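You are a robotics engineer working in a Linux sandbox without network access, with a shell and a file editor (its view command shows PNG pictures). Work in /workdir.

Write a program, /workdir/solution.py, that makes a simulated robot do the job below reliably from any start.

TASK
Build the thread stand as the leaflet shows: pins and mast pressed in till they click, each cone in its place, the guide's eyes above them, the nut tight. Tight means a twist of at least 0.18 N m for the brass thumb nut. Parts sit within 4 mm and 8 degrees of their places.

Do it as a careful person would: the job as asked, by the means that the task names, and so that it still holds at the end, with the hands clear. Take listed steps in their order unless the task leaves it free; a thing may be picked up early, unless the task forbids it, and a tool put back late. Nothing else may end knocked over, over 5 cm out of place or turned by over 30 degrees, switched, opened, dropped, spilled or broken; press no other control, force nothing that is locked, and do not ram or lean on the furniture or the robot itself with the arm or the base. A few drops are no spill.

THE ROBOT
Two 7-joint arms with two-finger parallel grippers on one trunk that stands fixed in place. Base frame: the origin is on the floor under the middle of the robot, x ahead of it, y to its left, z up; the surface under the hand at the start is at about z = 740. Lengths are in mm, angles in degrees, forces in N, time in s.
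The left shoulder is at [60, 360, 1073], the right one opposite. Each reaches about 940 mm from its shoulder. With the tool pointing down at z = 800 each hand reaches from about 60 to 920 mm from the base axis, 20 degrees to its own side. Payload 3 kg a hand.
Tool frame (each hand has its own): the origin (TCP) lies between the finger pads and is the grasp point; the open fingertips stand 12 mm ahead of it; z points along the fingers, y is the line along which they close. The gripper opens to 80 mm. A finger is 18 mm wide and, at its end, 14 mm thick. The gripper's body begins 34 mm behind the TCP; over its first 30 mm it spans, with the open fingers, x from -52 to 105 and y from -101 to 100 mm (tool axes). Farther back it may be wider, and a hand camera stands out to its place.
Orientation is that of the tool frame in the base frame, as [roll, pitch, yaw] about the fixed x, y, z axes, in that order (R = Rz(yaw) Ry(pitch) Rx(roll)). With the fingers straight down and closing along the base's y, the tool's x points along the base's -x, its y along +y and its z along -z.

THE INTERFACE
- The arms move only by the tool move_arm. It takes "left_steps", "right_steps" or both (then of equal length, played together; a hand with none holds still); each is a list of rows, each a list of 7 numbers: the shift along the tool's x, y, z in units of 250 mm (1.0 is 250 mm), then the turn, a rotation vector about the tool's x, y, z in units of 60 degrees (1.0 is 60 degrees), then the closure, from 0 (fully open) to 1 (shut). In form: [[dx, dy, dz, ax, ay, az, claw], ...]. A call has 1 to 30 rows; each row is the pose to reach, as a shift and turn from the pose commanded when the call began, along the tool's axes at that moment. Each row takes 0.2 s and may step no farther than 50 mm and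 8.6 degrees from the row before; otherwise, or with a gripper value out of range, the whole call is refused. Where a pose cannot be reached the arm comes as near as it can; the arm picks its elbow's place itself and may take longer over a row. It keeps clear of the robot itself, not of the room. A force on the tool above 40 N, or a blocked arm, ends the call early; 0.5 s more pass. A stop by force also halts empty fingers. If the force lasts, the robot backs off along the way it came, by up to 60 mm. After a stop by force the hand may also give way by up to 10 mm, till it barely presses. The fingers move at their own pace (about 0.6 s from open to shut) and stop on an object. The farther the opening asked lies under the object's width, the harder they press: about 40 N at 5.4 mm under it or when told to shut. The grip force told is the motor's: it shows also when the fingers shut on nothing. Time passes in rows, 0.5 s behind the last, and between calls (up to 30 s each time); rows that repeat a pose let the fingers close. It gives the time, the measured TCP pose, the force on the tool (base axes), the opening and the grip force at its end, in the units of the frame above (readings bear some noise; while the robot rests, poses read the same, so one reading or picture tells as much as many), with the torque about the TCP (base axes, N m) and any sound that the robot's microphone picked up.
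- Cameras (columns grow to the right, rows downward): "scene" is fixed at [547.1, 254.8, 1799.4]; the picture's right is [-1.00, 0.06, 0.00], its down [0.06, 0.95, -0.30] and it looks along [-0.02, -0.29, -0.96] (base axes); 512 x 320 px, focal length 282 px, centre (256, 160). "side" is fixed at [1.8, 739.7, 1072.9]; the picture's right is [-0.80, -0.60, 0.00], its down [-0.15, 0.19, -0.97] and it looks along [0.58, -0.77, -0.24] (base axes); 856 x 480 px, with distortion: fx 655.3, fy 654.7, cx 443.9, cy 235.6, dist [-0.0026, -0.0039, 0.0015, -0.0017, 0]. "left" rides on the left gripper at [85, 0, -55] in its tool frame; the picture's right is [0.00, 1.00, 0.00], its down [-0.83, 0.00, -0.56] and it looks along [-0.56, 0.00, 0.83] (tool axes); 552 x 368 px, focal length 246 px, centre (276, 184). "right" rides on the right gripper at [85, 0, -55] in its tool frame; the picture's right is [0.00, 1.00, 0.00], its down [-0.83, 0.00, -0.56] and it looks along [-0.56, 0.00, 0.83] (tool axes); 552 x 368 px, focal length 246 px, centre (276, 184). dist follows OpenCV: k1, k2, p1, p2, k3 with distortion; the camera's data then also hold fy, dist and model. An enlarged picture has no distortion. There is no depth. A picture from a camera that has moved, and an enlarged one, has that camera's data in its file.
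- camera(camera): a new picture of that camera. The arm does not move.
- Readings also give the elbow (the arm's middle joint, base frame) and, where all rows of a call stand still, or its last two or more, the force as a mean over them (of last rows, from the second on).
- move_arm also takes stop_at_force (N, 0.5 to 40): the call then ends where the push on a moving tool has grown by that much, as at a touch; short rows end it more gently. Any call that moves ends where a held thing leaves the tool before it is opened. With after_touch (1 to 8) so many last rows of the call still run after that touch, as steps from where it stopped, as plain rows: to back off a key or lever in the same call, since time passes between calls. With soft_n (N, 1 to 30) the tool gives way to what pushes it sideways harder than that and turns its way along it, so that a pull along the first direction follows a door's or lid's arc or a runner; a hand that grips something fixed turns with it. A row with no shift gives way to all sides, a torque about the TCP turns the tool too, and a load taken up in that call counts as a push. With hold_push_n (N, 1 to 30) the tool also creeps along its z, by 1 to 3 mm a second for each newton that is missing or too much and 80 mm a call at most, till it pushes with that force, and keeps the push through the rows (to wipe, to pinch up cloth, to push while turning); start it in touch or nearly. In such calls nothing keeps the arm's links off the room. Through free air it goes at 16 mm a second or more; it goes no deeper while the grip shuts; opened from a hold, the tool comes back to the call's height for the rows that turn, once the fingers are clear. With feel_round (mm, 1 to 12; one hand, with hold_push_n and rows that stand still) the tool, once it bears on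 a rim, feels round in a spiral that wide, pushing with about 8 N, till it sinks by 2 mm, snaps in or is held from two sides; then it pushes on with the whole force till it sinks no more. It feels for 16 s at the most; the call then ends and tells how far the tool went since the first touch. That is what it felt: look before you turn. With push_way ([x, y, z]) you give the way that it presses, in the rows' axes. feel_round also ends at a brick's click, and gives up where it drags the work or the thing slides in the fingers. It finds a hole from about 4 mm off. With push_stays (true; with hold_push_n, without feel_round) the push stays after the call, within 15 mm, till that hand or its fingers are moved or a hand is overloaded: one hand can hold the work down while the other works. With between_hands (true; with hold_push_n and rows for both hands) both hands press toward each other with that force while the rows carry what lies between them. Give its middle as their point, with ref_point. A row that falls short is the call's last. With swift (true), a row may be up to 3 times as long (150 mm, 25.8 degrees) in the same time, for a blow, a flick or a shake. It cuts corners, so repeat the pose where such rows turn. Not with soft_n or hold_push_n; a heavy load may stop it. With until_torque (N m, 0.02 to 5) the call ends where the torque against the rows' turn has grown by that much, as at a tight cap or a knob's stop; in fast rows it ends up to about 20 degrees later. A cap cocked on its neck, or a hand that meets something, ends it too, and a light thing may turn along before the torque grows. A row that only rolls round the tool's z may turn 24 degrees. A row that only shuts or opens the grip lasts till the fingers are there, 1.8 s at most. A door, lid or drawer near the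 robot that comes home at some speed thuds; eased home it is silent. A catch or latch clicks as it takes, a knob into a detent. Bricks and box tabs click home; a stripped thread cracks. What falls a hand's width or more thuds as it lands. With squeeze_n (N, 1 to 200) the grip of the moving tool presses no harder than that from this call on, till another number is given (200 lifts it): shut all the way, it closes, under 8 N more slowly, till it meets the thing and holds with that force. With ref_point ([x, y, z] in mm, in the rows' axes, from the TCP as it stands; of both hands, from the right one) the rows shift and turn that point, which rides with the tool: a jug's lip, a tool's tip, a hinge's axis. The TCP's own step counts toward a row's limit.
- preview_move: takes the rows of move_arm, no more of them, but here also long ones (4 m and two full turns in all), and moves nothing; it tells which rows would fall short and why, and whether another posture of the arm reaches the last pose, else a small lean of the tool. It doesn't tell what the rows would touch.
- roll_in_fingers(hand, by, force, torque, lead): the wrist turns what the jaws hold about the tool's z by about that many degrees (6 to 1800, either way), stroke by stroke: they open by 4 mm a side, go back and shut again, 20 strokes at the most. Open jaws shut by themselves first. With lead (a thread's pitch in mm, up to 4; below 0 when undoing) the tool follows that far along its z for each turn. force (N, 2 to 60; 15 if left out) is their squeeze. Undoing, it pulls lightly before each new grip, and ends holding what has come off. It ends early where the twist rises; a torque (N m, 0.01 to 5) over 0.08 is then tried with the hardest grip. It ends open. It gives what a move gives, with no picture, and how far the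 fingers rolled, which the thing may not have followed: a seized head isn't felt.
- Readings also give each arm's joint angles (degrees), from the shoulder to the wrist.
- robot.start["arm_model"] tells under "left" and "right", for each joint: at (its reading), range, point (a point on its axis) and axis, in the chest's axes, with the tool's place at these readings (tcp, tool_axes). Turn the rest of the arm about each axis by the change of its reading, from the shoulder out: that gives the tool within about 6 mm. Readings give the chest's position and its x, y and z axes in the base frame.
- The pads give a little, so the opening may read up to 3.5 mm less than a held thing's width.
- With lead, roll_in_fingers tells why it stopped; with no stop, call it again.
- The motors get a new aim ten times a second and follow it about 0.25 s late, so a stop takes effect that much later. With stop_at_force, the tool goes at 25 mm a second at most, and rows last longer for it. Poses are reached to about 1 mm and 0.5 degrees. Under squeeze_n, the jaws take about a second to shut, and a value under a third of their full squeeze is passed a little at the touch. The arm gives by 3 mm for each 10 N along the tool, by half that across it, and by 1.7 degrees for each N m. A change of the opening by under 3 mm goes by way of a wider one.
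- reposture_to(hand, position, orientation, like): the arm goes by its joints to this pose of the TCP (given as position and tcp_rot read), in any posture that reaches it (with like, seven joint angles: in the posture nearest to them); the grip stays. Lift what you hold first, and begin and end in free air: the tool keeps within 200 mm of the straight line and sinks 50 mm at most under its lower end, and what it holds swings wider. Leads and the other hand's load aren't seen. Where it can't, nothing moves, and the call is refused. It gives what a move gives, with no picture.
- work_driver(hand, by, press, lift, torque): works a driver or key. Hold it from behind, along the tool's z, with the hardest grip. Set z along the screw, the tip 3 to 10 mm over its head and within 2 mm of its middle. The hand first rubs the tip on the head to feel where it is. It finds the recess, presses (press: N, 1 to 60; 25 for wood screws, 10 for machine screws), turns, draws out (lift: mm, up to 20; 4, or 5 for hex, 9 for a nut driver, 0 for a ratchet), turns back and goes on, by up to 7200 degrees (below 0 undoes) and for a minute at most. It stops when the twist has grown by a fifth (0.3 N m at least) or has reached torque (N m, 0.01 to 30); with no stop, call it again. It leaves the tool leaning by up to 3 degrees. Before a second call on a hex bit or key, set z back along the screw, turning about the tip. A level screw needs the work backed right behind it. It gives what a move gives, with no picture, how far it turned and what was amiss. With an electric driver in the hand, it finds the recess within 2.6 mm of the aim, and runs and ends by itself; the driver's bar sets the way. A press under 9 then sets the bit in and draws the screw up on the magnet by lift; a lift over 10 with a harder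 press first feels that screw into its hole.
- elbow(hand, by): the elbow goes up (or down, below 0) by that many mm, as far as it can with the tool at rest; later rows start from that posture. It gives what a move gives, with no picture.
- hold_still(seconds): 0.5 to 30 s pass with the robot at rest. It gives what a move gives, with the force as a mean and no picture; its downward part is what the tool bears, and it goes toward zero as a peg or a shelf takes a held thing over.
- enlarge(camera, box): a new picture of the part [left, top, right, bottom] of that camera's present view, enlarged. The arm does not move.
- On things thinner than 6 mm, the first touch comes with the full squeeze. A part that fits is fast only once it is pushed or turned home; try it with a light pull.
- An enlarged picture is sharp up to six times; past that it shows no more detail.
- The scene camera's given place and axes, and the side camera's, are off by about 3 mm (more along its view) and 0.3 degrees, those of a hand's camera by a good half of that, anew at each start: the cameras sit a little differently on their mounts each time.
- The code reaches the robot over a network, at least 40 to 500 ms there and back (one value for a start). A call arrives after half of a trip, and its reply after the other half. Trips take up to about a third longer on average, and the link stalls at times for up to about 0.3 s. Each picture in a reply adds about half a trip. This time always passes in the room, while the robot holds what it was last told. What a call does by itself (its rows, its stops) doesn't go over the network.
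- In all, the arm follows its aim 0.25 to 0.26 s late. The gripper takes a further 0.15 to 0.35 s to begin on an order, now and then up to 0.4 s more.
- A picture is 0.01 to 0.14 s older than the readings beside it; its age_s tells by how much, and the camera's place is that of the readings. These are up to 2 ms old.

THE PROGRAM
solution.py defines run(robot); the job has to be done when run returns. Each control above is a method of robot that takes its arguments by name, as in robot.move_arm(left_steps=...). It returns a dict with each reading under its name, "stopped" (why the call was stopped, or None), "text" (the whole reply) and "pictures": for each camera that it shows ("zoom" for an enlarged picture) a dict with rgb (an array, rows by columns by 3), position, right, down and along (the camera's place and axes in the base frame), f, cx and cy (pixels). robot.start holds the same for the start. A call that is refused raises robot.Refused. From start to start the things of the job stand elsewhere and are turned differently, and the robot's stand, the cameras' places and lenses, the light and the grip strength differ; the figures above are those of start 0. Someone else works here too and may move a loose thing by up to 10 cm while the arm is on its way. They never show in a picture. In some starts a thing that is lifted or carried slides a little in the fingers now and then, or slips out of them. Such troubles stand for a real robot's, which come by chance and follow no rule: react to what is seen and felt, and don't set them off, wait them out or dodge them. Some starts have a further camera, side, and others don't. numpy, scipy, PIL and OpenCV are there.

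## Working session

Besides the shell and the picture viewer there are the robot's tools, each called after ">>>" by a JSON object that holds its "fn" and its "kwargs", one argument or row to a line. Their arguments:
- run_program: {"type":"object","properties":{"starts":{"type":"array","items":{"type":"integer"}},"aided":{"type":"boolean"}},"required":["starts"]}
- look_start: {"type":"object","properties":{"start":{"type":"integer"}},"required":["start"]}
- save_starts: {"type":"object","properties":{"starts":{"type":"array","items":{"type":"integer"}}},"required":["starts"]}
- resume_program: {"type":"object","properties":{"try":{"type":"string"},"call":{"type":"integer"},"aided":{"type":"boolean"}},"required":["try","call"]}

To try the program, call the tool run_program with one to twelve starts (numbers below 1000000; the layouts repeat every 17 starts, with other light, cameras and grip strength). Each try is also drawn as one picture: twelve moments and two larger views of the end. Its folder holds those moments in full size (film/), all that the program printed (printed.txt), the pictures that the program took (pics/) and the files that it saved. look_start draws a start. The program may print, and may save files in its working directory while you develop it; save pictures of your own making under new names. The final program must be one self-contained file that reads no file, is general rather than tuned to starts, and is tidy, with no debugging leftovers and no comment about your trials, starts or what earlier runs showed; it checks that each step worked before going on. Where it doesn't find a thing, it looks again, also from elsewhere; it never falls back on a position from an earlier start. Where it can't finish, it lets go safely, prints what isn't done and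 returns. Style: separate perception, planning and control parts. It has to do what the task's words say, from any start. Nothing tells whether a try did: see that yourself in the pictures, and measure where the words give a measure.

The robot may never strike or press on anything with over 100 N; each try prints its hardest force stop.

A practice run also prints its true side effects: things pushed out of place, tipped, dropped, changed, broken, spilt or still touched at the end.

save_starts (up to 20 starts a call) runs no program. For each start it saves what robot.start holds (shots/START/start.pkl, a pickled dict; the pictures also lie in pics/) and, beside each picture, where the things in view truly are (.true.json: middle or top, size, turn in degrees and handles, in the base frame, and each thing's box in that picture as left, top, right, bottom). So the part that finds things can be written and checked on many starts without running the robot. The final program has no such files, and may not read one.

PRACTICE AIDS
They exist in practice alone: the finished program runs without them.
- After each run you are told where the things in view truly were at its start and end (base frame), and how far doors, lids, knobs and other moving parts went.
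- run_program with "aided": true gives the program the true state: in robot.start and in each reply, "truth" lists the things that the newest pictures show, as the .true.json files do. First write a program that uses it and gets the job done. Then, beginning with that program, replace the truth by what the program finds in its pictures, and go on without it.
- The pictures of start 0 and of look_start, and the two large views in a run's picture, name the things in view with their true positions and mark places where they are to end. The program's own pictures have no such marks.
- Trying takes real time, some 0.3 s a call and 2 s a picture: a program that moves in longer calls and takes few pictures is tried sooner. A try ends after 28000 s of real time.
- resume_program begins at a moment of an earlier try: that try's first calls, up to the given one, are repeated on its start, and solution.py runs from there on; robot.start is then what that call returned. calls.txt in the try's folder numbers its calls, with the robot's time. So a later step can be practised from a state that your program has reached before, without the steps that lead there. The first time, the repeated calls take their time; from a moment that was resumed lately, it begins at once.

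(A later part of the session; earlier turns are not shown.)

```bash
cd /workdir; cat src/85_handling.py src/90_job.py
```

```text
# ======================================================================================
# Control: taking a part and setting it in
# ======================================================================================


class Handling:
    """One part's way, by a plan, from where it lies to another place on the mat."""

    def __init__(self, crew, plan):
        self.crew, self.scene, self.thing, self.plan = crew, crew.scene, plan.thing, plan
        self.hand, self.helper = plan.hand, crew.other(plan.hand)
        self.opening = plan.opening
        self.touched = False
        self.taken_at = None

    def carry_out(self):
        self.thing.detours += 1
        self.pick()
        self.set_down(self.plan.goal)

    def reach(self):
        """Takes the fingers to the part, looking at it on the way."""
        hand, thing, grasp = self.hand, self.thing, self.plan.grasp
        thing.T = self.plan.part
        hand.asked_opening = self.opening
        self.crew.travel(hand, raised(thing.T @ grasp.T, HOVER))
        self.look_at_part()
        goal = thing.T @ grasp.T
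        room = self.crew.room_for(hand, with_other=False)
        goal = raised(goal, max(0.8 - room.to_floor(fingers(round(self.opening)), [goal])[0], 0))
        hand.settle(raised(goal, HOVER - 10), 1.5)
        self.touched = True
        if hand.feel_to(raised(goal, 2), 8) > 3.5:
            raise Trouble(f"the fingers met something at the {thing.kind.name}")
        hand.settle(goal, 1.0)

    def pick(self):
        hand, thing, grasp = self.hand, self.thing, self.plan.grasp
        self.reach()
        hand.shut()
        if not -5 < hand.opening - grasp.width < 3:
            hand.open_to(self.opening)
            raise Trouble(f"the fingers did not get hold of the {thing.kind.name}")
        self.take_hold()
        self.taken_at = hand.T
        if self.plan.way_out.any():
            hand.feel_to(shift(*self.plan.way_out) @ hand.T, 3, 8)
        if hand.feel_to(raised(hand.T, 15), 5, 12) > 6:
            raise Trouble(f"the {thing.kind.name} does not come free")
        hand.move(raised(hand.T, HOVER - 15), 15)

    def look_at_part(self):
        thing = self.thing
        view = self.crew.frame(self.hand, around(thing.middle, min(thing.shape.radius + 20, 120)))
        found, = measure([resting_estimate(thing)], [view], self.scene)
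        if found.rating >= LIKELY:
            thing.T = found.T
        elif found.seen > 0.2 and not thing.hard_to_see:
            raise Moved(thing)
        if thing.shape is PIN and thing.T[2, 2] < 0.9:
            T, plainness = pin_ends(thing.T, [view.behind(self.scene.blockers(but=[thing]))])
            if plainness > 0.5 and T[:3, 2] @ thing.T[:3, 2] < 0:
                thing.T = T
                raise Moved(thing)

    def take_hold(self):
        """Enters the part as the hand's load; the fingers have drawn it to their middle and squared it."""
        hand, grasp = self.hand, self.plan.grasp
        x, _, z = (inverse(hand.T) @ self.thing.T @ grasp.T)[:3, 3]
        hand.load = Load(self.thing, shift(x, 0, z) @ inverse(grasp.T), grasp.width)

    def set_down(self, goal):
        hand = self.hand
        self.crew.travel(hand, raised(goal @ inverse(hand.load.held), 35))
        self.measure_load(self.thing.middle, [])
        tool = goal @ inverse(hand.load.held)
        hand.settle(raised(tool, 20), 1.5)
        hand.feel_to(raised(tool, -3), 3, 3)
        self.let_go()
        self.thing.T = settled(self.thing, self.scene.floor)

    def put_back(self):
        """Returns the part to where it was taken from."""
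        tool = shift(*self.plan.way_out) @ self.taken_at
        self.crew.travel(self.hand, raised(tool, 110 if self.thing.shape is PIN else HOVER))
        self.hand.move(raised(tool, 40), 12, stop_at_force=8)
        self.hand.settle(raised(tool, 35))
        self.hand.feel_to(tool, 3, 4)
        self.let_go()

    def let_go(self):
        self.hand.open_to(self.opening - 3)
        self.hand.feel_to(self.retreat(), 10, 12)

    def retreat(self):
        """A pose at which the open fingers are clear of the part."""
        tool = self.hand.T
        if self.thing.shape is MAST and self.thing.T[2, 2] > 0.9:
            return tool @ shift(0, 0, -45)
        top = apply(self.thing.T, self.thing.shape.points)[:, 2].max()
        return raised(tool, max(top + 40 - tool[2, 3], 45))

    def measure_load(self, target, hosts):
        """Looks at the held part from two sides and updates its pose in the fingers. Gives the hosts' estimates, improved."""
        crew, hand, thing = self.crew, self.hand, self.thing
        half = 55 if thing.shape in (CONE, DISC, GUIDE) else 40
        eye = (hand.T @ CAMERA)[:3, 3]
        own = in_picture(hand.T, target) and sight(eye, target, [thing], self.scene.blockers() + hand.in_own_view) > 0.2
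        views = [crew.frame(hand, np.vstack([apply(thing.T, thing.shape.points), around(target, 25)]))] if own else []
        while len(views) < 2:
            view = crew.watch(self.helper, target, [thing] + [host.thing for host in hosts], [v.eye for v in views], half)
            if view is None:
                break
            views.append(view)
        if not views:
            raise Trouble(f"the {thing.kind.name} cannot be seen in the fingers")
        part, *hosts = measure([held_estimate(thing, hand.T, hand.load.held), *hosts], views, self.scene)
        hand.load.held, thing.T = inverse(hand.T) @ part.T, part.T
        return hosts


class Pushing(Handling):
    """A push that makes room for the fingers round a part."""

    def carry_out(self):
        hand, way = self.hand, self.plan.way_out
        self.reach()
        hand.feel_to(shift(*way) @ hand.T, 6, 8)
        hand.move(shift(*-4 * unit(way)) @ hand.T)
        self.thing.T = shift(*way) @ self.thing.T
        raise Moved(self.thing)


class Fitting(Handling):
    """A part's way to its seat in the stand."""

    secured = True      # whether the part is fast once it is in its seat

    def __init__(self, crew, plan):
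        super().__init__(crew, plan)
        self.seat = plan.seat
        self.spin = inverse(self.scene.base.T @ self.seat.T) @ plan.goal

    def carry_out(self):
        self.pick()
        try:
            self.insert()
        except Slipped as slip:
            if norm((self.thing.T - self.end)[:2, 3]) > 20:
                raise
            print(f"{slip} over its seat")
            self.let_go()
        self.verify()
        self.thing.built_in = True

    @property
    def end(self):
        """The part's pose at its seat; on a post it follows the post's lean."""
        end, host = self.scene.base.T @ self.seat.T @ self.spin, self.seat.host
        if host is self.scene.base:
            return end
        along = (end[2, 3] - host.T[2, 3]) / host.T[2, 2]
        return pose(end[:3, :3], apply(host.T, [0, 0, along]))

    def above(self, height):
        """The tool's pose with the part that far above its seat."""
        lean = Z if self.seat.host is self.scene.base else self.seat.host.T[:3, 2]
        return shift(*(lean * min(height, self.seat.depth) + Z * max(height - self.seat.depth, 0))) @ self.end @ inverse(self.hand.load.held)

    @property
    def height(self):
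        return self.thing.T[2, 3] - self.end[2, 3]

    @property
    def mouth(self):
        """Where the part first meets its host."""
        return apply(self.above(self.seat.depth) @ self.hand.load.held, np.zeros(3))

    def insert(self):
        """Sets the part in, in up to three goes, and lets go of it."""
        for _ in range(3):
            self.line_up()
            if self.seat_part():
                self.secured = True
                self.let_go()
                return
            self.hand.move(self.above(self.seat.depth + 16), 8, stop_at_force=12)
        raise Trouble(f"the {self.thing.kind.name} does not go in")

    def peek(self):
        """A tool pose close over the seat from which the hand's own camera sees the mouth past the part, if there is one."""
        hand, over = self.hand, self.above(self.seat.depth + 16)
        room, mouth = self.crew.room_for(hand, with_other=False), self.mouth
        ways = [apply(turn(Z, angle), [aside, 0, up]) for aside, up in ((0, 0), (0, 15), (0, 30), (25, 10), (45, 10), (35, 35))
                for angle in range(0, 360, 45 if aside else 360)]
        for T in (shift(*way) @ over for way in ways):
            part = T @ hand.load.held
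            blockers = self.scene.blockers(but=[self.thing]) + [(part, self.thing.shape), (T, fingers(round(hand.opening)))]
            eye = (T @ CAMERA)[:3, 3]
            if in_picture(T, mouth) and sight(eye, mouth, [self.seat.host], blockers, 8) > 0.75:
                if min(room.to_things(self.thing.shape, [part])[0], room.to_hand([T], hand.opening)[0]) > 11:
                    return T
        return over

    def line_up(self):
        """Brings the part just over its seat's mouth, by sight."""
        hand, depth, host = self.hand, self.seat.depth, self.seat.host
        self.crew.travel(hand, self.peek())
        estimate = resting_estimate(host, 3) if host is self.scene.base else post_estimate(host)
        for _ in range(3):
            estimate, = self.measure_load(self.mouth, [estimate])
            self.enter_host(estimate)
            distance, angle = gap(hand.T, self.above(depth + 9))
            if distance < 3 and angle < 2:
                break
            hand.move(at_height(self.above(depth + 9), max(hand.T[2, 3], self.above(depth + 9)[2, 3])), 12)
            hand.settle(self.above(depth + 9), 1.5)
        hand.move(self.above(depth + 2.5), 4, rest=1)
        hand.settle(self.above(depth + 2.5))

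    def enter_host(self, estimate):
        if estimate.rating < 0.8 * LIKELY and estimate.seen > 0.25:
            raise Moved(self.scene.base)
        if estimate.thing is self.scene.base:
            self.scene.move_base(estimate.T)
        else:
            estimate.thing.T = estimate.T

    def seat_part(self):
        slide = self.plan.slide
        return self.go_in(slide if slide else -1.5, 6) and self.height < max(slide, self.seat.slide) + 3

    def go_in(self, height, force):
        """Lowers the part to that height above its seat, feeling for the mouth if it bears on the rim."""
        hand, depth = self.hand, self.seat.depth
        hand.feel_to(self.above(max(depth - 9, height)), 2, 5)
        if self.height > depth - 4:
            hand.play([hand.T] * 3, hold_push_n=8, feel_round=4, push_way=(hand.T[:3, :3].T @ -Z).tolist())
        if self.height > depth - 4:
            return False
        hand.feel_to(self.above(height), 2.5 if depth < 30 else 6, force)
        return True

    def retreat(self):
        tool = super().retreat()
        if self.seat.host.shape is PIN:
            tool = at_height(tool, max(tool[2, 3], apply(self.seat.host.T, [0, 0, 100])[2] + 35))
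        return tool

    def verify(self):
        """Looks whether the part sits in its seat, and takes it further down if it is caught above."""
        thing = self.thing
        for _ in range(3):
            found = self.look_at_seat()
            if found.rating < LIKELY and (found.seen > 0.15 or not self.secured):
                raise Moved(thing)
            if self.secured and (found.rating < LIKELY or found.T[2, 3] - self.end[2, 3] < 3):
                return
            thing.T = raised(self.end, found.T[2, 3] - self.end[2, 3])
            self.take_further()
        raise Trouble(f"the {thing.kind.name} stays above its seat")

    def look_at_seat(self):
        """An estimate of the part that was let go: from where the hands are, or else from better places."""
        crew, thing = self.crew, self.thing
        thing.T, tall = self.end, thing.shape is MAST
        target = apply(thing.T, [0, 0, 255 if tall else thing.shape.middle[2]])
        half = 45 if tall else max(min(thing.shape.radius, 60), self.seat.depth * 0.7) + 15
        estimate = seated_estimate(thing, self.seat.depth)
        views = [crew.frame(hand, around(target, half), 1.2) for hand in crew.hands if in_picture(hand.T, target)]
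        found = measure([estimate], views, self.scene)[0] if views else estimate
        if found.rating < SURE or found.T[2, 3] - thing.T[2, 3] > 2:
            views = []
            for hand in (self.helper, self.hand):
                views += filter(None, [crew.watch(hand, target, [thing], [view.eye for view in views], half)])
            found = measure([estimate], views, self.scene)[0] if views else found
        return found

    def take_further(self):
        """Grips the part anew where it is caught, and seats it."""
        hand, tool = self.hand, self.thing.T @ self.plan.grasp.T
        tool = raised(tool, max(self.plan.slide - self.height, 0))
        self.crew.travel(hand, raised(tool, HOVER) if self.thing.shape is not MAST else tool @ shift(0, 0, -45))
        hand.feel_to(tool, 5)
        hand.shut()
        self.take_hold()
        self.secured |= self.seat_part()
        self.let_go()


class Pressing(Fitting):
    """The way of a part that is pressed in till it clicks."""

    secured = False

    def seat_part(self):
        hand, body = self.hand, self.crew.body
        body.sounds = ""
        if not self.go_in(-1.5, 12):
            return False
        for force in (16, 22, 30):
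            if "snap" in body.sounds:
                return True
            hand.move(raised(hand.T, -2 - force / 5), 1.5, rest=1, stop_at_force=force)
        return "snap" in body.sounds or self.holds_fast()

    def holds_fast(self):
        hand = self.hand
        hand.move(raised(hand.T, 2), 1)
        return hand.feel_to(raised(hand.T, 7), 1.5, 5) > 2.5


class Screwing(Fitting):
    """The nut's way onto the stud and down it."""

    secured = False
    SNUG = 0.2                          # N m, at which rolling ends
    TIGHT = (0.3, 0.26, 0.22, 0.19)     # N m; the nut gets the first of these that the fingers can put on it
    SWEEP = 33.0                        # degrees, more than from one of the nut's flats to the next

    def seat_part(self):
        hand = self.hand
        hand.feel_to(self.above(self.seat.depth - 8), 1.5, 4)
        hand.load, self.thing.T = None, self.end
        for count in range(7):
            if (self.roll() or count >= 3) and any(self.twist(torque) for torque in self.TIGHT):
                return True
        raise Trouble("the nut does not get tight")

    def roll(self):
        """Runs the nut down for a while. Gives whether it has become snug."""
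        hand = self.hand
        reply = self.crew.body.call("roll_in_fingers", hand=hand.name, by=1800, force=15, torque=self.SNUG, lead=1)
        floor = self.end[2, 3] + FINGERTIP + 2.5
        if hand.T[2, 3] < floor - 1:
            hand.asked_opening = self.opening
            hand.move(at_height(hand.T, floor), 2)
        return "torque" in str(reply["stopped"])

    def twist(self, torque):
        """Turns the nut on slowly, with the hardest grip. Gives whether the twist rose to that torque."""
        hand = self.hand
        hand.asked_opening = self.opening
        if hand.arm.roll_sign * (hand.joints[6] - (hand.arm.low[6] + hand.arm.high[6]) / 2) > 0:
            hand.move(hand.T @ turn(Z, -self.SWEEP))
        hand.shut()
        if abs(hand.opening - self.plan.grasp.width) > 4:
            hand.open_to(self.opening)
            raise Moved(self.thing)
        stop = hand.play([hand.T @ turn(Z, angle) for angle in np.linspace(1, self.SWEEP, 30)], until_torque=torque)
        hand.open_to(self.opening)
        return "torque" in str(stop)


# ======================================================================================
# The job, in the leaflet's order
# ======================================================================================


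@dataclass(eq=False)
class Step:
    title: str
    kind: str
    seat: tuple         # x, y, z in the base's frame
    depth: float
    slide: float
    host: str           # the title of the step whose part this one goes onto
    way: type = Fitting
    thing: Thing = None


def leaflet_steps():
    """The leaflet's steps in groups; within a group the order is free."""
    sides = list(zip(("left", "middle", "right"), BOSSES, ("red", "yellow", "blue")))
    return [
        [Step(f"{side} pin", "pin", (*boss, 18), 12, 0, "", Pressing) for side, boss, _ in sides],
        [Step(f"{side} disc", "disc", (*boss, 30), 88, 24, f"{side} pin") for side, boss, _ in sides],
        [Step(f"{side} insert", "insert", (*boss, 38), 80, 24, f"{side} pin") for side, boss, _ in sides],
        [Step(f"{colour} cone", f"{colour} cone", (*boss, 38), 80, 18, f"{side} pin") for side, boss, colour in sides],
        [Step("mast", "mast", (*SOCKET, 18), 26, 0, "", Pressing)],
        [Step("guide", "guide", (*SOCKET, 278), 22, 0, "mast")],
        [Step("nut", "nut", (*SOCKET, 288), 12, 0, "mast", Screwing)]]


class Job:
    PATIENCE = 7        # troubles that a group of steps may have, besides two for each step

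    def __init__(self, robot):
        self.crew = Crew(robot)
        self.finder = Finder(self.crew)
        self.groups = leaflet_steps()
        self.handling = None

    @property
    def scene(self):
        return self.crew.scene

    def undone(self, steps=None):
        return [step for step in (steps or sum(self.groups, [])) if step.thing is None]

    def seat(self, step):
        hosts = [s.thing for group in self.groups for s in group if s.title == step.host]
        return Seat(shift(*step.seat), step.depth, step.slide, hosts[0] if hosts else self.scene.base, step.way is Screwing)

    def build(self):
        for group in self.groups:
            troubles, failed = 0, []
            while self.undone(group):
                steps = self.undone(group)
                try:
                    self.advance(steps[troubles % len(steps)], failed)
                except Trouble as trouble:
                    troubles += 1
                    if troubles > self.PATIENCE + 2 * len(group):
                        raise
                    print(f"{trouble}; trying again")
                    if self.handling and not isinstance(trouble, (Moved, Slipped)):
                        failed.append(self.handling.plan)
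                    self.recover(trouble)

    def advance(self, step, failed):
        """Does the step, or sets a part down where it makes the step easier."""
        crew, scene = self.crew, self.scene
        self.handling = None
        if not scene.loose(step.kind) or not scene.all("base"):
            self.finder.search_everywhere()
            raise Trouble(f"the {step.kind} had to be looked for")
        things = sorted(scene.loose(step.kind), key=lambda t: (t.T[2, 2] < 0.999, norm(t.middle - scene.base.middle)))
        plan = plan_step(crew.hands, scene, things, self.seat(step), failed)
        if plan is None:
            self.finder.review(things[0])
            raise Trouble(f"there is no way to take the {step.kind}")
        self.handling = (step.way if plan.seat else Pushing if plan.goal is None else Handling)(crew, plan)
        self.handling.carry_out()
        if plan.seat:
            step.thing = plan.thing
            print(f"{step.title}: done")

    def recover(self, trouble):
        """Frees the hand and finds what is no longer where it was."""
        handling = self.handling
        doubtful = [trouble.thing] if isinstance(trouble, Moved) else []
        if handling and handling.touched:
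            doubtful += [handling.thing] if handling.thing not in doubtful else []
            self.free(handling)
        for thing in doubtful:
            with contextlib.suppress(Trouble):
                self.finder.review(thing)

    @staticmethod
    def free(handling):
        """Takes the hand up and away; what it holds goes back to where it was taken from."""
        hand = handling.hand
        for _ in range(3):
            try:
                hand.feel_to(raised(hand.T, 40), 8, 15)
                if hand.load:
                    handling.put_back()
                return hand.open_to(handling.opening)
            except Trouble as trouble:
                print(trouble)

    def finish(self):
        """Lets go of what is held and takes the hands away."""
        if self.handling and self.handling.hand.load:
            self.free(self.handling)
        for hand in self.crew.hands:
            with contextlib.suppress(Trouble):
                self.crew.park(hand)


def run(robot):
    job = Job(robot)
    try:
        job.finder.begin()
        job.build()
    except Trouble as trouble:
        print(f"Giving up: {trouble}")
    if job.scene:
        job.finish()
    if job.undone():
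        print("Not done:", ", ".join(step.title for step in job.undone()))
    else:
        print("The thread stand is built.")
```

```bash
cd /workdir; cat src/70_hand.py src/75_crew.py src/80_finder.py
```

```text
# ======================================================================================
# Control: the hands
# ======================================================================================


class Trouble(Exception):
    """A step did not work. The job looks again and tries anew."""


class NoWay(Trouble):
    """There is no free way to a pose; the arm has not moved."""


class Slipped(Trouble):
    """A part has left the fingers."""


class Moved(Trouble):
    """A thing is not where it was."""

    def __init__(self, thing):
        super().__init__(f"the {thing.kind.name} is not where it was")
        self.thing = thing


class Body:
    """The robot and its latest readings."""

    def __init__(self, robot):
        self.robot, self.readings = robot, dict(robot.start)
        self.sounds = ""

    def call(self, control, **arguments):
        try:
            reply = getattr(self.robot, control)(**arguments)
        except self.robot.Refused as refusal:
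            raise Trouble(f"{control} was refused: {refusal}") from refusal
        self.readings.update(reply)
        self.sounds += str(reply.get("heard") or "")
        return reply


class Hand:
    def __init__(self, body, name):
        self.body, self.name = body, name
        self.side = 1 if name == "left" else -1
        start = body.robot.start
        self.arm = Arm(start["arm_model"][name], pose(np.array(start["chest axes"]).T, start["chest position"]))
        self.calibration = Calibration()
        self.asked_opening = FULL_OPENING
        self.load = None

    def reading(self, key):
        return np.array(self.body.readings[f"{self.name}_{key}"], float)

    @property
    def T(self):
        rotation = Rotation.from_euler("xyz", self.reading("tcp_rot"), degrees=True).as_matrix()
        return self.calibration.frame @ pose(rotation, self.reading("position"))

    @property
    def joints(self):
        return self.reading("joint angles")

    @property
    def opening(self):
        return float(self.reading("opening"))

    @property
    def cloud(self):
        return arm_cloud(self.arm, self.joints, self.T, self.opening)

    @property
    def in_own_view(self):
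        return [(self.T, fingers(round(self.opening)))]

    @property
    def blockers(self):
        return [(self.T, PALM)] + self.in_own_view

    def rows(self, poses):
        back, claw = inverse(self.T), 1 - self.asked_opening / FULL_OPENING
        return [np.r_[(back @ T)[:3, 3] / 250, turn_vector(back @ T) / 60, claw].tolist() for T in poses]

    def play(self, poses, **options):
        """Moves through the poses, with a row or more for each. Gives the reason for a stop, if there was one."""
        poses, stop = list(poses), None
        while poses and not stop:
            poses = [T for A, B in zip([self.T] + poses, poses) for T in line(A, B, 47)]
            count = len(poses) if len(poses) <= 30 else 24
            stop = self.body.call("move_arm", **{f"{self.name}_steps": self.rows(poses[:count])}, **options)["stopped"]
            poses = poses[count:]
            self.check_load()
        return stop

    def cruise(self, route):
        """Goes along a route. Where rows would let the elbow or the wrist stray from it, the arm goes by its joints."""
        poses, postures, stop = route.poses, route.postures, None
        while poses and not stop:
            free = self.arm.follow(self.joints, poses, steered=False)
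            drift = self.arm.elbows(free) - self.arm.elbows(postures)
            astray = (np.linalg.norm(drift, axis=1) > np.where(drift[:, 1] < 0, 28, 50)) | (np.abs(free - postures).max(1) > 25)
            count = int(np.r_[astray, True].argmax())
            if count > 1 or count == len(poses):
                stop = self.play(poses[:count] + poses[count - 1:count])
            if count < len(poses) and not stop:
                stop = self.take_posture(poses[count], postures[count])
            poses, postures = poses[count + 1:], postures[count + 1:]
        return stop

    def take_posture(self, T, posture):
        T = inverse(self.calibration.frame) @ T
        angles = Rotation.from_matrix(T[:3, :3]).as_euler("xyz", degrees=True)
        reply = self.body.call("reposture_to", hand=self.name, position=T[:3, 3].tolist(), orientation=angles.tolist(), like=posture.tolist())
        self.check_load()
        return reply["stopped"]

    def check_load(self):
        if self.load:
            self.load.thing.T = self.T @ self.load.held
            if self.opening < 0.7 * self.load.width - 2:
                name, self.load = self.load.thing.kind.name, None
                raise Slipped(f"the {name} slipped out of the fingers")

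    def move(self, goal, pace=35.0, rest=0, **options):
        return self.play(line(self.T, goal, pace) + [goal] * rest, **options)

    def feel_to(self, goal, pace=5.0, force=6.0):
        """Moves slowly and stops at a touch. Gives how far from the goal it ended."""
        for _ in range(2):
            before = self.reading("force")
            if not self.move(goal, pace, stop_at_force=force) or norm(self.reading("force") - before) > 2:
                break
        return gap(self.T, goal)[0]

    def settle(self, goal, within=0.7):
        """Corrects what the arm has missed of a pose."""
        for _ in range(3):
            distance, angle = gap(self.T, goal)
            if distance < within and angle < 0.7:
                return
            self.move(between(self.T, goal, 1.0 if distance > 2 else 0.7), 8, rest=1)

    def open_to(self, opening):
        self.load, self.asked_opening = None, min(opening, FULL_OPENING)
        self.play([self.T])

    def shut(self):
        self.asked_opening = 0.0
        self.play([self.T])

    def picture(self, box):
        return self.body.call("enlarge", camera=self.name, box=[float(b) for b in box])["pictures"]["zoom"]

    def box_for(self, points):
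        """The part of this hand's picture that shows the points."""
        size = np.array([552.0, 368.0])
        q = apply(inverse(self.T @ CAMERA), points)
        u = np.clip(size / 2 + 246 * q[:, :2] / np.maximum(q[:, 2:], 20), 0, size)
        reach = np.clip(0.56 * (np.ptp(u, axis=0) / size).max(), 1 / 12, 0.499) * size
        middle = np.clip((u.min(0) + u.max(0)) / 2, reach, size - reach)
        return [*(middle - reach), *(middle + reach)]


# ======================================================================================
# Control: both hands, going about the table and looking at it
# ======================================================================================

WIDE_BOX = (92, 0, 460, 245.33)     # the part of a hand camera's picture that the fingers leave free

# Where the camera looks, from the mat's middle with y toward the hand's own side; its heading, slant and distance.
OVERVIEW = [((-37, 50), 0, 2, 381), ((281, 50), 0, 26, 424), ((281, 245), 0, 26, 424), ((281, 440), 0, 26, 424),
            ((-37, 440), 0, 2, 381), ((-37, 245), 0, 2, 381), ((204, 366), 80, 45, 440), ((-35, 125), -90, 14, 310),
            ((15, 106), -165, 9, 335)]
SECOND_OVERVIEW = [((x, y), 0, slant, 400) for x, slant, ys in ((-80, 2, (340, 140, -60)), (260, 22, (-60, 140, 340))) for y in ys]


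class Crew:
    def __init__(self, robot):
        self.body = Body(robot)
        self.hands = [Hand(self.body, "left"), Hand(self.body, "right")]
        self.scene = None

    def set_scene(self, mat):
        self.scene = Scene(mat)
        for hand in self.hands:
            hand.arm.elbow_limit = mat[1, 3] - ZONE[1] + 200

    def other(self, hand):
        return self.hands[hand is self.hands[0]]

    def room_for(self, hand, with_other=True):
        more = [self.other(hand).cloud] if with_other else []
        return Room.of(self.scene, but=[hand.load.thing] if hand.load else [], more=more)

    def route(self, hand, goal):
        opening = hand.opening if hand.load else max(hand.opening, hand.asked_opening)
        return route(hand.arm, hand.joints, hand.T, goal, self.room_for(hand), opening, hand.load)

    def parking(self, hand):
        return parking(hand.side, self.scene.floor)

    def in_way(self, hand, goal):
        """Whether the other arm is near where this one is to go, and to go down from there."""
        poses = [raised(goal, -depth) for depth in (0, 55, 110)]
        room = Room(self.scene.floor, [self.other(hand).cloud])
        postures = hand.arm.follow(hand.arm.solve([goal])[0][0], poses)
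        return min(room.to_hand(poses, FULL_OPENING).min(), room.to_links(hand.arm, postures).min()) < 30

    def travel(self, hand, goal, may_ask=True):
        """Goes to the goal through free air; the other hand makes way if it has to."""
        other = self.other(hand)
        may_ask = may_ask and not other.load and gap(other.T, self.parking(other))[0] > 30
        way = Route() if may_ask and self.in_way(hand, goal) else self.route(hand, goal)
        if may_ask and (way.clearance < 20 or max(T[2, 3] for T in way.poses) > max(hand.T[2, 3], goal[2, 3], 1000) + 80):
            if self.route(other, self.parking(other)).clearance < 12:
                self.park(hand)
            self.park(other)
            way = self.route(hand, goal)
        if way.clearance < 5:
            raise NoWay(f"the {hand.name} hand finds no free way")
        stop = hand.cruise(way)
        if not stop and not self.arrived(hand, goal):
            stop = hand.move(goal, rest=1, stop_at_force=15)
        if stop or not self.arrived(hand, goal):
            raise Trouble(f"the {hand.name} hand did not get through ({stop})")

    @staticmethod
    def arrived(hand, goal):
        distance, angle = gap(hand.T, goal)
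        return distance < 6 and angle < 3

    def park(self, hand):
        goal = self.parking(hand)
        if not self.arrived(hand, goal):
            self.travel(hand, goal, may_ask=False)
        easy = hand.arm.solve([goal])[0][0]
        if np.abs(hand.joints - easy).max() > 45 and not hand.load:
            hand.take_posture(goal, easy)

    def frame(self, hand, points, doubt=0.25):
        """A view of these points from where the hand is."""
        return View(hand.picture(hand.box_for(points)), hand.calibration, hand.in_own_view + self.other(hand).blockers, doubt)

    def tour(self, hand, looks):
        """Wide pictures, one for each look that the hand can reach: a target, an azimuth, a slant and a distance."""
        pictures = []
        for look in looks:
            goal = station(hand.arm, self.room_for(hand, with_other=False), *look)
            if goal is not None:
                with contextlib.suppress(NoWay):
                    self.travel(hand, goal)
                    pictures.append(hand.picture(WIDE_BOX))
        return pictures

    def overview(self, hand, looks=OVERVIEW):
        """Pictures of the hand's side of the table."""
        self.park(self.other(hand))
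        middle, side = self.scene.floor.mat[:3, 3], hand.side
        return self.tour(hand, [(middle + [x, side * y, 0], side * azimuth, *rest) for (x, y), azimuth, *rest in looks])

    def watch(self, hand, target, subjects, eyes, half, **options):
        """A view of the target that the free hand takes from a good place."""
        other = self.other(hand)
        blockers = self.scene.blockers() + other.blockers
        room = Room.of(self.scene, more=[other.cloud + height * Z for height in (-100, -50, 0, 50)])
        for goal in viewpoints(hand.arm, hand.T, target, subjects, blockers, room, eyes, **options)[:4]:
            if not self.arrived(hand, goal):
                way = self.route(hand, goal)
                if way.clearance < 15 or hand.cruise(way) or gap(hand.T, goal)[0] > 40:
                    continue
            return self.frame(hand, around(target, half), doubt=1.2)
        return None

    def look_over(self, place):
        """Wide views of the floor round a place, from three sides."""
        views = []
        for hand in sorted(self.hands, key=lambda hand: -hand.side * place[1]):
            if len(views) < 2:
                views += [View(picture, hand.calibration) for picture in self.tour(hand, [(place, azimuth, 18, 370) for azimuth in (-70, 0, 70)])]
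        return views


# ======================================================================================
# Control: finding the things, at the start and whenever one is not where it was
# ======================================================================================

STOCK = {"leaflet": 1, "base": 1, "block": 1, "red cone": 1, "yellow cone": 1, "blue cone": 1, "mast": 1,
         "guide": 1, "disc": 3, "insert": 3, "nut": 1, "pin": 3}


class Finder:
    def __init__(self, crew):
        self.crew = crew

    @property
    def scene(self):
        return self.crew.scene

    def begin(self):
        """Finds the mat, calibrates the hand cameras on it and finds all things."""
        crew, pictures = self.crew, self.crew.body.robot.start["pictures"]
        mat = find_mat([View(pictures[name]) for name in ("scene", "left", "right") if name in pictures])
        if mat is None:
            raise Trouble("the mat is not to be seen")
        crew.set_scene(mat)
        for hand in crew.hands:
            hand.move(at_height(hand.T, max(hand.T[2, 3], 1080)))
        pictures = {hand: crew.overview(hand) for hand in crew.hands}
        views = [View(picture) for hand in crew.hands for picture in pictures[hand]]
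        mat = fit_edges(MAT, mat, views, 25, prior([30, 30, 0.1], [0.01, 0.01, 4]), finest=2.5).T
        for hand in crew.hands:
            hand.calibration = calibrate(pictures[hand], mat)
        views = [View(picture, hand.calibration) for hand in crew.hands for picture in pictures[hand]]
        crew.set_scene(fit_edges(MAT, mat, views, 4, prior([5, 5, 0.01], [0.01, 0.01, 1]), finest=1.5).T)
        self.take_stock(views, LIKELY, fallen=False)
        self.scene.find_clutter(views)
        for thing in [thing for thing in self.scene.things if thing.rating < SURE and thing.kind.rests]:
            if thing in self.scene.things:
                self.review(thing)
        if self.missing():
            self.search_everywhere()

    def lack(self, name):
        return STOCK[name] - len(self.scene.all(name))

    def missing(self):
        return any(self.lack(name) > 0 for name in STOCK)

    def take_stock(self, views, least, near=None, fallen=True):
        """Adds to the scene what it lacks and the views show, anywhere or near a place."""
        scene = self.scene
        for name in STOCK:
            kind = KINDS[name]
            if name == "pin" and self.lack(name) > 0:
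                scene.find_in_block(views)
            if self.lack(name) <= 0:
                continue
            if name == "leaflet":
                T = find_leaflet(scene.floor, views)
                scene.things += [] if T is None else [Thing(kind, T)]
                continue
            for thing in scene.find(kind, views, scene.floor.places(4.0 * kind.grain, near, 300), self.lack(name), least, fallen):
                if name == "base":
                    thing.built_in = True
                    scene.move_base(thing.T)

    def search_everywhere(self, views=()):
        """Each hand looks over the table anew, from places between its first ones and beyond the middle."""
        crew = self.crew
        more = [View(picture, hand.calibration) for hand in crew.hands for picture in crew.overview(hand, SECOND_OVERVIEW)]
        self.take_stock([*views, *more], LIKELY)

    def review(self, thing):
        """Looks round a thing's last place and finds anew whatever is not where it was."""
        crew, scene = self.crew, self.scene
        place = np.r_[thing.middle[:2], scene.floor.mat[2, 3]]
        views = crew.look_over(place)
        if not scene.confirms(scene.base, views) or thing is scene.base:
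            scene.find_base(views)
        for other in [other for other in scene.things if other.kind.name != "leaflet" and not other.built_in]:
            if not scene.confirms(other, views, needs_proof=other is thing):
                scene.things.remove(other)
        thing.hard_to_see = thing in scene.things
        self.take_stock(views, SURE, place)
        if self.missing():
            self.search_everywhere(views)
```

```bash
cd /workdir; sed -n '/STEP right pin call 113/,$p' runs/029_start37/log.txt | cut -c1-190 | head -130
```

```text
STEP right pin call 113 cpu 10
PLAN pin [623. 209. 753.] push left cost 0.00 pitch 0.0 h 119 op 0 slide 0.0 out [ 3. 56.  0.] pick y 87  12s
  c114 t231 l move 15  [628.4, 137.7, 817.1] F [0.4, -0.1, -0.8] op 0.0 g20 ey 290  
f006 part pin r 0.36 seen 0.50 at [610.85 255.86 752.52] d [-1.96 -1.68 -0.02] [ 0.   0.  -0.7] sd [0.7 0.8 0.7] tilt 90.0 ERR [-3.3 -1.2 -0.5] tilt 90
  c116 t233 l move 3  [626.0, 137.9, 807.6] F [-0.5, -0.3, 0.4] op 0.0 g20 ey 293  
  c117 t235 l move 6 {'stop_at_force': 6.0} [624.1, 137.3, 764.6] F [-0.1, -0.2, -0.3] op 0.0 g20 ey 281  
  c118 t236 l move 2  [625.1, 137.8, 762.5] F [-0.5, -0.1, 0.8] op 0.0 g20 ey 284  
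  c119 t239 l move 10 {'stop_at_force': 8} [628.5, 193.6, 762.7] F [0.3, -0.4, 0.7] op 0.0 g21 ey 309  
  c120 t240 l move 1  [628.0, 189.4, 762.6] F [0.0, -0.7, 0.1] op 0.0 g20 ey 303  
PRINT the pin is not where it was; trying again
  c121 t242 l move 5 {'stop_at_force': 15} [628.0, 189.2, 802.1] F [0.0, -0.1, 0.1] op 0.0 g20 ey 309  
  c122 t243 l move 1  [628.0, 189.0, 802.5] F [0.4, 0.1, 0.0] op 0.0 g20 ey 309  
  c123 t246 l move 14  [607.0, 308.9, 1024.1] F [0.1, -0.2, -0.2] op 0.0 g20 ey 347  
  c125 t250 l move 14  [575.0, 262.6, 1023.7] F [0.6, -0.3, -0.6] op 0.0 g20 ey 343  
  c127 t254 l move 14  [606.9, 217.0, 1023.6] F [-0.1, -0.3, 0.4] op 0.0 g20 ey 343  
STOCK 3 (0.45, array([623.58448518, 262.7650869 , 749.05718135])) ['pin']
FOUND pin 0.64 [619.18 255.08 752.51] tilt 90 head -70.4 ERR [-0.8  0.1 -0.5] tilt 90 5s
STEP right pin call 128 cpu 27
PLAN pin [619. 255. 753.] detour left cost 3.51 pitch -90 h 35 op 22 slide 0 out [0. 0. 0.] pick y 19 place z [-0.  0. -1.] 0s
  c129 t266 l move 25  [614.3, 268.8, 816.6] F [0.4, 0.7, -0.1] op 22.1 g0 ey 355  
f008 part pin r 0.53 seen 1.00 at [604.95 302.94 752.55] d [1.48 0.39 0.05] [-0.  -0.  -0.7] sd [0.5 0.8 0.7] tilt 90.0 ERR [ 0.7  0.5 -0.4] tilt 90
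  c131 t267 l move 3  [615.9, 269.8, 807.4] F [-0.1, -0.3, 0.4] op 22.1 g0 ey 355  
  c132 t269 l move 6 {'stop_at_force': 6.0} [616.2, 269.3, 762.7] F [-0.2, -0.1, -0.1] op 22.1 g0 ey 352  
  c133 t270 l move 2  [616.2, 269.4, 762.9] F [0.6, -0.3, 0.0] op 22.1 g0 ey 351  
  c134 t271 l move 2  [616.2, 269.3, 761.8] F [-0.1, 0.1, -0.3] op 22.1 g0 ey 351  
  c135 t272 l move 1  [616.1, 269.3, 761.7] F [0.8, -0.4, 0.1] op 6.7 g28 ey 351  
  c136 t274 l move 3 {'stop_at_force': 12} [616.2, 270.1, 776.4] F [-0.9, -0.1, 0.3] op 6.7 g28 ey 353  
  c137 t275 l move 3  [616.0, 270.0, 815.6] F [0.3, -0.3, -0.7] op 0.1 g22 ey 354  
PRINT the pin slipped out of the fingers; trying again
  c138 t276 l move 5 {'stop_at_force': 15} [615.8, 270.0, 815.6] F [-0.1, -0.9, 0.1] op 0.1 g22 ey 356 stopped in row 1 (left hand): the held thing left the tool; the commanded pose is now t
  c139 t278 l move 6 {'stop_at_force': 15} [616.1, 269.9, 856.4] F [0.1, 0.4, 0.1] op 0.1 g22 ey 355  
  c140 t279 l move 1  [616.2, 269.9, 856.4] F [1.2, -1.0, -0.7] op 21.9 g0 ey 355  
  c141 t281 l move 6  [603.9, 300.5, 1023.2] F [-0.5, 0.9, -0.3] op 21.9 g0 ey 347  
  c143 t284 l move 14  [572.8, 256.3, 1024.1] F [0.1, 0.4, -0.2] op 21.9 g0 ey 344  
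  c145 t288 l move 14  [604.7, 212.3, 1023.9] F [0.7, -0.2, 0.2] op 21.9 g0 ey 344  
STOCK 3 (0.45, array([620.56727524, 256.16264175, 749.05718135])) ['pin']
FOUND pin 0.64 [618.06 266.59 752.56] tilt 90 head -72.3 ERR [-0.9  0.6 -0.4] tilt 90 4s
STEP right pin call 146 cpu 33
PLAN pin [618. 267. 753.] detour left cost 2.85 pitch -90 h 35 op 22 slide 0 out [0. 0. 0.] pick y 18 place z [-0.  0. -1.] 0s
  c147 t299 l move 26  [613.1, 280.8, 816.9] F [-0.6, -0.4, -0.5] op 21.9 g0 ey 360  
f010 part pin r 0.55 seen 1.00 at [604.59 314.43 752.58] d [1.38 0.1  0.05] [-0.  -0.  -0.5] sd [0.5 0.8 0.7] tilt 90.0 ERR [ 0.4  0.7 -0.4] tilt 90
  c149 t300 l move 3  [615.1, 281.4, 806.3] F [0.0, -0.8, -0.4] op 21.9 g0 ey 357  
  c150 t303 l move 6 {'stop_at_force': 6.0} [614.9, 280.4, 763.5] F [-0.1, 0.5, -0.1] op 21.9 g0 ey 356  
  c151 t304 l move 2  [615.5, 281.3, 762.5] F [-0.3, -0.1, 0.1] op 21.9 g0 ey 356  
  c152 t305 l move 1  [615.5, 281.2, 762.6] F [0.6, -0.2, -0.6] op 6.6 g28 ey 360  
  c153 t306 l move 3 {'stop_at_force': 12} [615.3, 281.1, 778.1] F [-0.4, -0.6, 0.4] op 6.6 g28 ey 358  
  c154 t307 l move 3  [614.7, 281.5, 817.7] F [-0.1, 0.2, -0.4] op 6.6 g28 ey 360  
  c155 t311 l move 15  [458.8, 365.2, 798.4] F [-0.2, 0.5, -0.9] op 6.6 g28 ey 387  
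  c157 t315 r move 14  [479.3, 180.7, 881.5] F [0.2, -0.4, 0.4] op 80.1 g0 ey -200  
f011 load pin r 0.49 seen 0.67 at [482.88 389.81 788.56] d [-0.41 -0.36 -0.17] [ 0.3 -0.1  0.4] sd [0.7 0.7 0.7] tilt 90.3 ERR [-0.1  0.1 -0.7] tilt 90
  c159 t318 l move 3  [460.1, 366.6, 781.7] F [-0.1, -0.4, 0.0] op 6.6 g28 ey 392  
  c160 t320 l move 8 {'stop_at_force': 3} [459.5, 367.2, 762.4] F [0.0, 0.0, 0.1] op 6.6 g28 ey 394 stopped in row 8 (left hand): the force on the tool changed by as much as was asked; the c
  c161 t321 l move 1 {'stop_at_force': 3} [459.5, 367.1, 762.4] F [-0.4, -0.1, 0.1] op 6.6 g28 ey 394 stopped in row 1 (left hand): the force on the tool changed by as much as was asked; the
  c162 t323 l move 1  [459.5, 367.2, 762.4] F [-0.4, 0.1, 0.1] op 18.6 g0 ey 394  
  c163 t325 l move 5 {'stop_at_force': 12} [459.5, 366.8, 807.2] F [-0.1, -0.3, -0.6] op 18.6 g0 ey 387  
STEP right pin call 163 cpu 36
PLAN pin [448. 356. 753.] seat left cost 2.07 pitch 90 h 70 op 22 slide 0 out [0. 0. 0.] pick y 135 place z [-0.02 -1.   -0.  ] 0s
  c164 t329 r move 13  [410.6, -218.1, 1046.7] F [0.4, -0.6, -0.4] op 80.1 g0 ey -374  
  c165 t330 r repo 0  [404.7, -254.3, 1061.4] F [-0.2, -0.5, 0.0] op 80.1 g0 ey -345  
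  c166 t332 r move 5  [379.1, -399.1, 1122.1] F [0.0, 0.0, -0.5] op 80.1 g0 ey -322  
  c167 t335 l move 14  [448.8, 356.1, 879.4] F [0.6, 0.8, 0.1] op 21.6 g0 ey 349  
  c168 t337 l repo 0  [447.3, 354.3, 879.0] F [0.4, -0.2, 0.0] op 21.6 g0 ey 357  
  c169 t341 l move 17  [433.5, 342.8, 817.4] F [-0.6, 0.5, 0.0] op 21.6 g0 ey 370  
f012 part pin r 0.56 seen 1.00 at [485.27 391.03 752.48] d [ 0.99  0.1  -0.03] [-0.   0.  -0.8] sd [0.6 0.6 0.7] tilt 90.0 ERR [ 0.4  0.2 -0.5] tilt 90
  c171 t342 l move 3  [436.1, 342.1, 806.4] F [1.0, -1.0, -0.3] op 21.6 g0 ey 372  
  c172 t344 l move 6 {'stop_at_force': 6.0} [435.3, 342.1, 763.9] F [-0.4, 0.4, 0.3] op 21.6 g0 ey 377  
  c173 t345 l move 2  [434.5, 342.5, 762.0] F [0.3, -0.5, -0.2] op 21.6 g0 ey 371  
  c174 t346 l move 1  [434.5, 342.5, 762.1] F [0.4, 0.6, 0.6] op 7.0 g28 ey 371  
  c175 t348 l move 3 {'stop_at_force': 12} [434.7, 341.7, 776.6] F [1.0, 0.6, -0.3] op 7.0 g28 ey 372  
  c176 t349 l move 3  [434.2, 343.0, 816.3] F [-0.5, 0.0, -0.4] op 7.0 g28 ey 370  
  c177 t354 l move 22  [574.7, 209.2, 864.9] F [-0.3, 0.0, -1.7] op 7.0 g28 ey 435  
  c178 t358 r move 13  [488.1, 33.4, 930.6] F [0.3, -0.6, 0.0] op 80.1 g0 ey -280  
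  c179 t359 r repo 0  [499.1, 72.4, 914.2] F [-0.3, 0.4, -0.3] op 80.1 g0 ey -242  
  c181 t363 r move 13  [396.3, 199.5, 871.6] F [-0.8, 0.0, -0.5] op 80.1 g0 ey -160  
f013 load pin r 0.54 seen 0.26 at [574.72 199.79 796.17] d [0.33 0.35 0.66] [ 0.4 -0.3  0.3] sd [0.7 1.2 0.8] tilt 0.5 ERR [ 0.5 -0.6  0.2] tilt 0
f013 load base r 0.47 seen 0.20 at [549.62 120.43 748.7 ] d [0.12 0.01 0.09] [-0.1  0.1  0.3] sd [1.2 1.  0.7] tilt 0.2 ERR [ 0.7 -0.6 -1.1] tilt 0
  c183 t365 l move 1  [572.7, 210.0, 865.3] F [-0.8, -1.0, -0.6] op 7.0 g28 ey 435  
  c184 t366 l move 3  [572.5, 209.8, 856.6] F [-0.2, -0.3, 0.3] op 7.0 g28 ey 436  
  c186 t371 r move 18  [616.8, -54.3, 909.3] F [-0.3, 0.4, -0.7] op 80.1 g0 ey -318  
f014 load pin r 0.54 seen 0.35 at [572.24 199.95 787.54] d [-0.01  0.59 -0.  ] [-0.7  0.1  0. ] sd [0.6 0.9 0.8] tilt 0.8 ERR [ 0.6 -0.4  0.5] tilt 1
f014 load base r 0.45 seen 0.28 at [549.5  120.43 748.9 ] d [-0.13  0.01  0.2 ] [-0.  -0.  -0.2] sd [0.7 0.8 0.7] tilt 0.2 ERR [ 0.6 -0.6 -0.9] tilt 0
  c188 t374 l move 3  [572.9, 209.9, 850.4] F [0.2, 1.2, -0.4] op 7.0 g28 ey 438  
  c189 t376 l move 6 {'stop_at_force': 5} [573.0, 209.2, 841.6] F [0.8, -1.0, -3.6] op 7.0 g28 ey 440 stopped in row 6 (left hand): the force on the tool changed by as much as was asked; the
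  c190 t377 l move 3 {'stop_at_force': 12} [572.9, 209.7, 838.0] F [1.8, -0.3, 7.0] op 7.0 g28 ey 437  
  c191 t378 l move 5 {'stop_at_force': 16} [573.4, 209.4, 836.2] F [-0.9, 1.2, 15.7] op 7.0 g28 ey 439  heard: snap
  c192 t380 l move 1  [573.3, 209.4, 836.2] F [0.1, 0.1, 0.2] op 18.7 g0 ey 437  
  c193 t384 l move 8 {'stop_at_force': 12} [572.4, 208.9, 900.2] F [0.0, -0.6, 0.3] op 18.7 g0 ey 428  
f015 seat pin r 0.59 seen 0.86 at [572.67 200.16 767.07] d [0.27 0.06 0.26] [0.  0.4 0. ] sd [1.1 2.  1.4] tilt 0.6 ERR [ 0.2 -0.8  0.1] tilt 1
PRINT right pin: done
  c195 t389 l move 23  [403.7, 499.4, 1091.5] F [-0.4, 0.0, -0.1] op 18.7 g0 ey 314  
  c196 t390 l repo 0  [395.6, 512.2, 1101.7] F [-0.1, -0.6, 0.2] op 18.7 g0 ey 333  
  c197 t391 l move 3  [380.4, 540.1, 1119.5] F [1.1, 0.1, 0.4] op 18.7 g0 ey 322  
  c198 t396 r move 18  [379.2, -399.1, 1121.7] F [-0.3, -0.3, 0.1] op 80.1 g0 ey -285  
PRINT The thread stand is built.
END cpu 41
```

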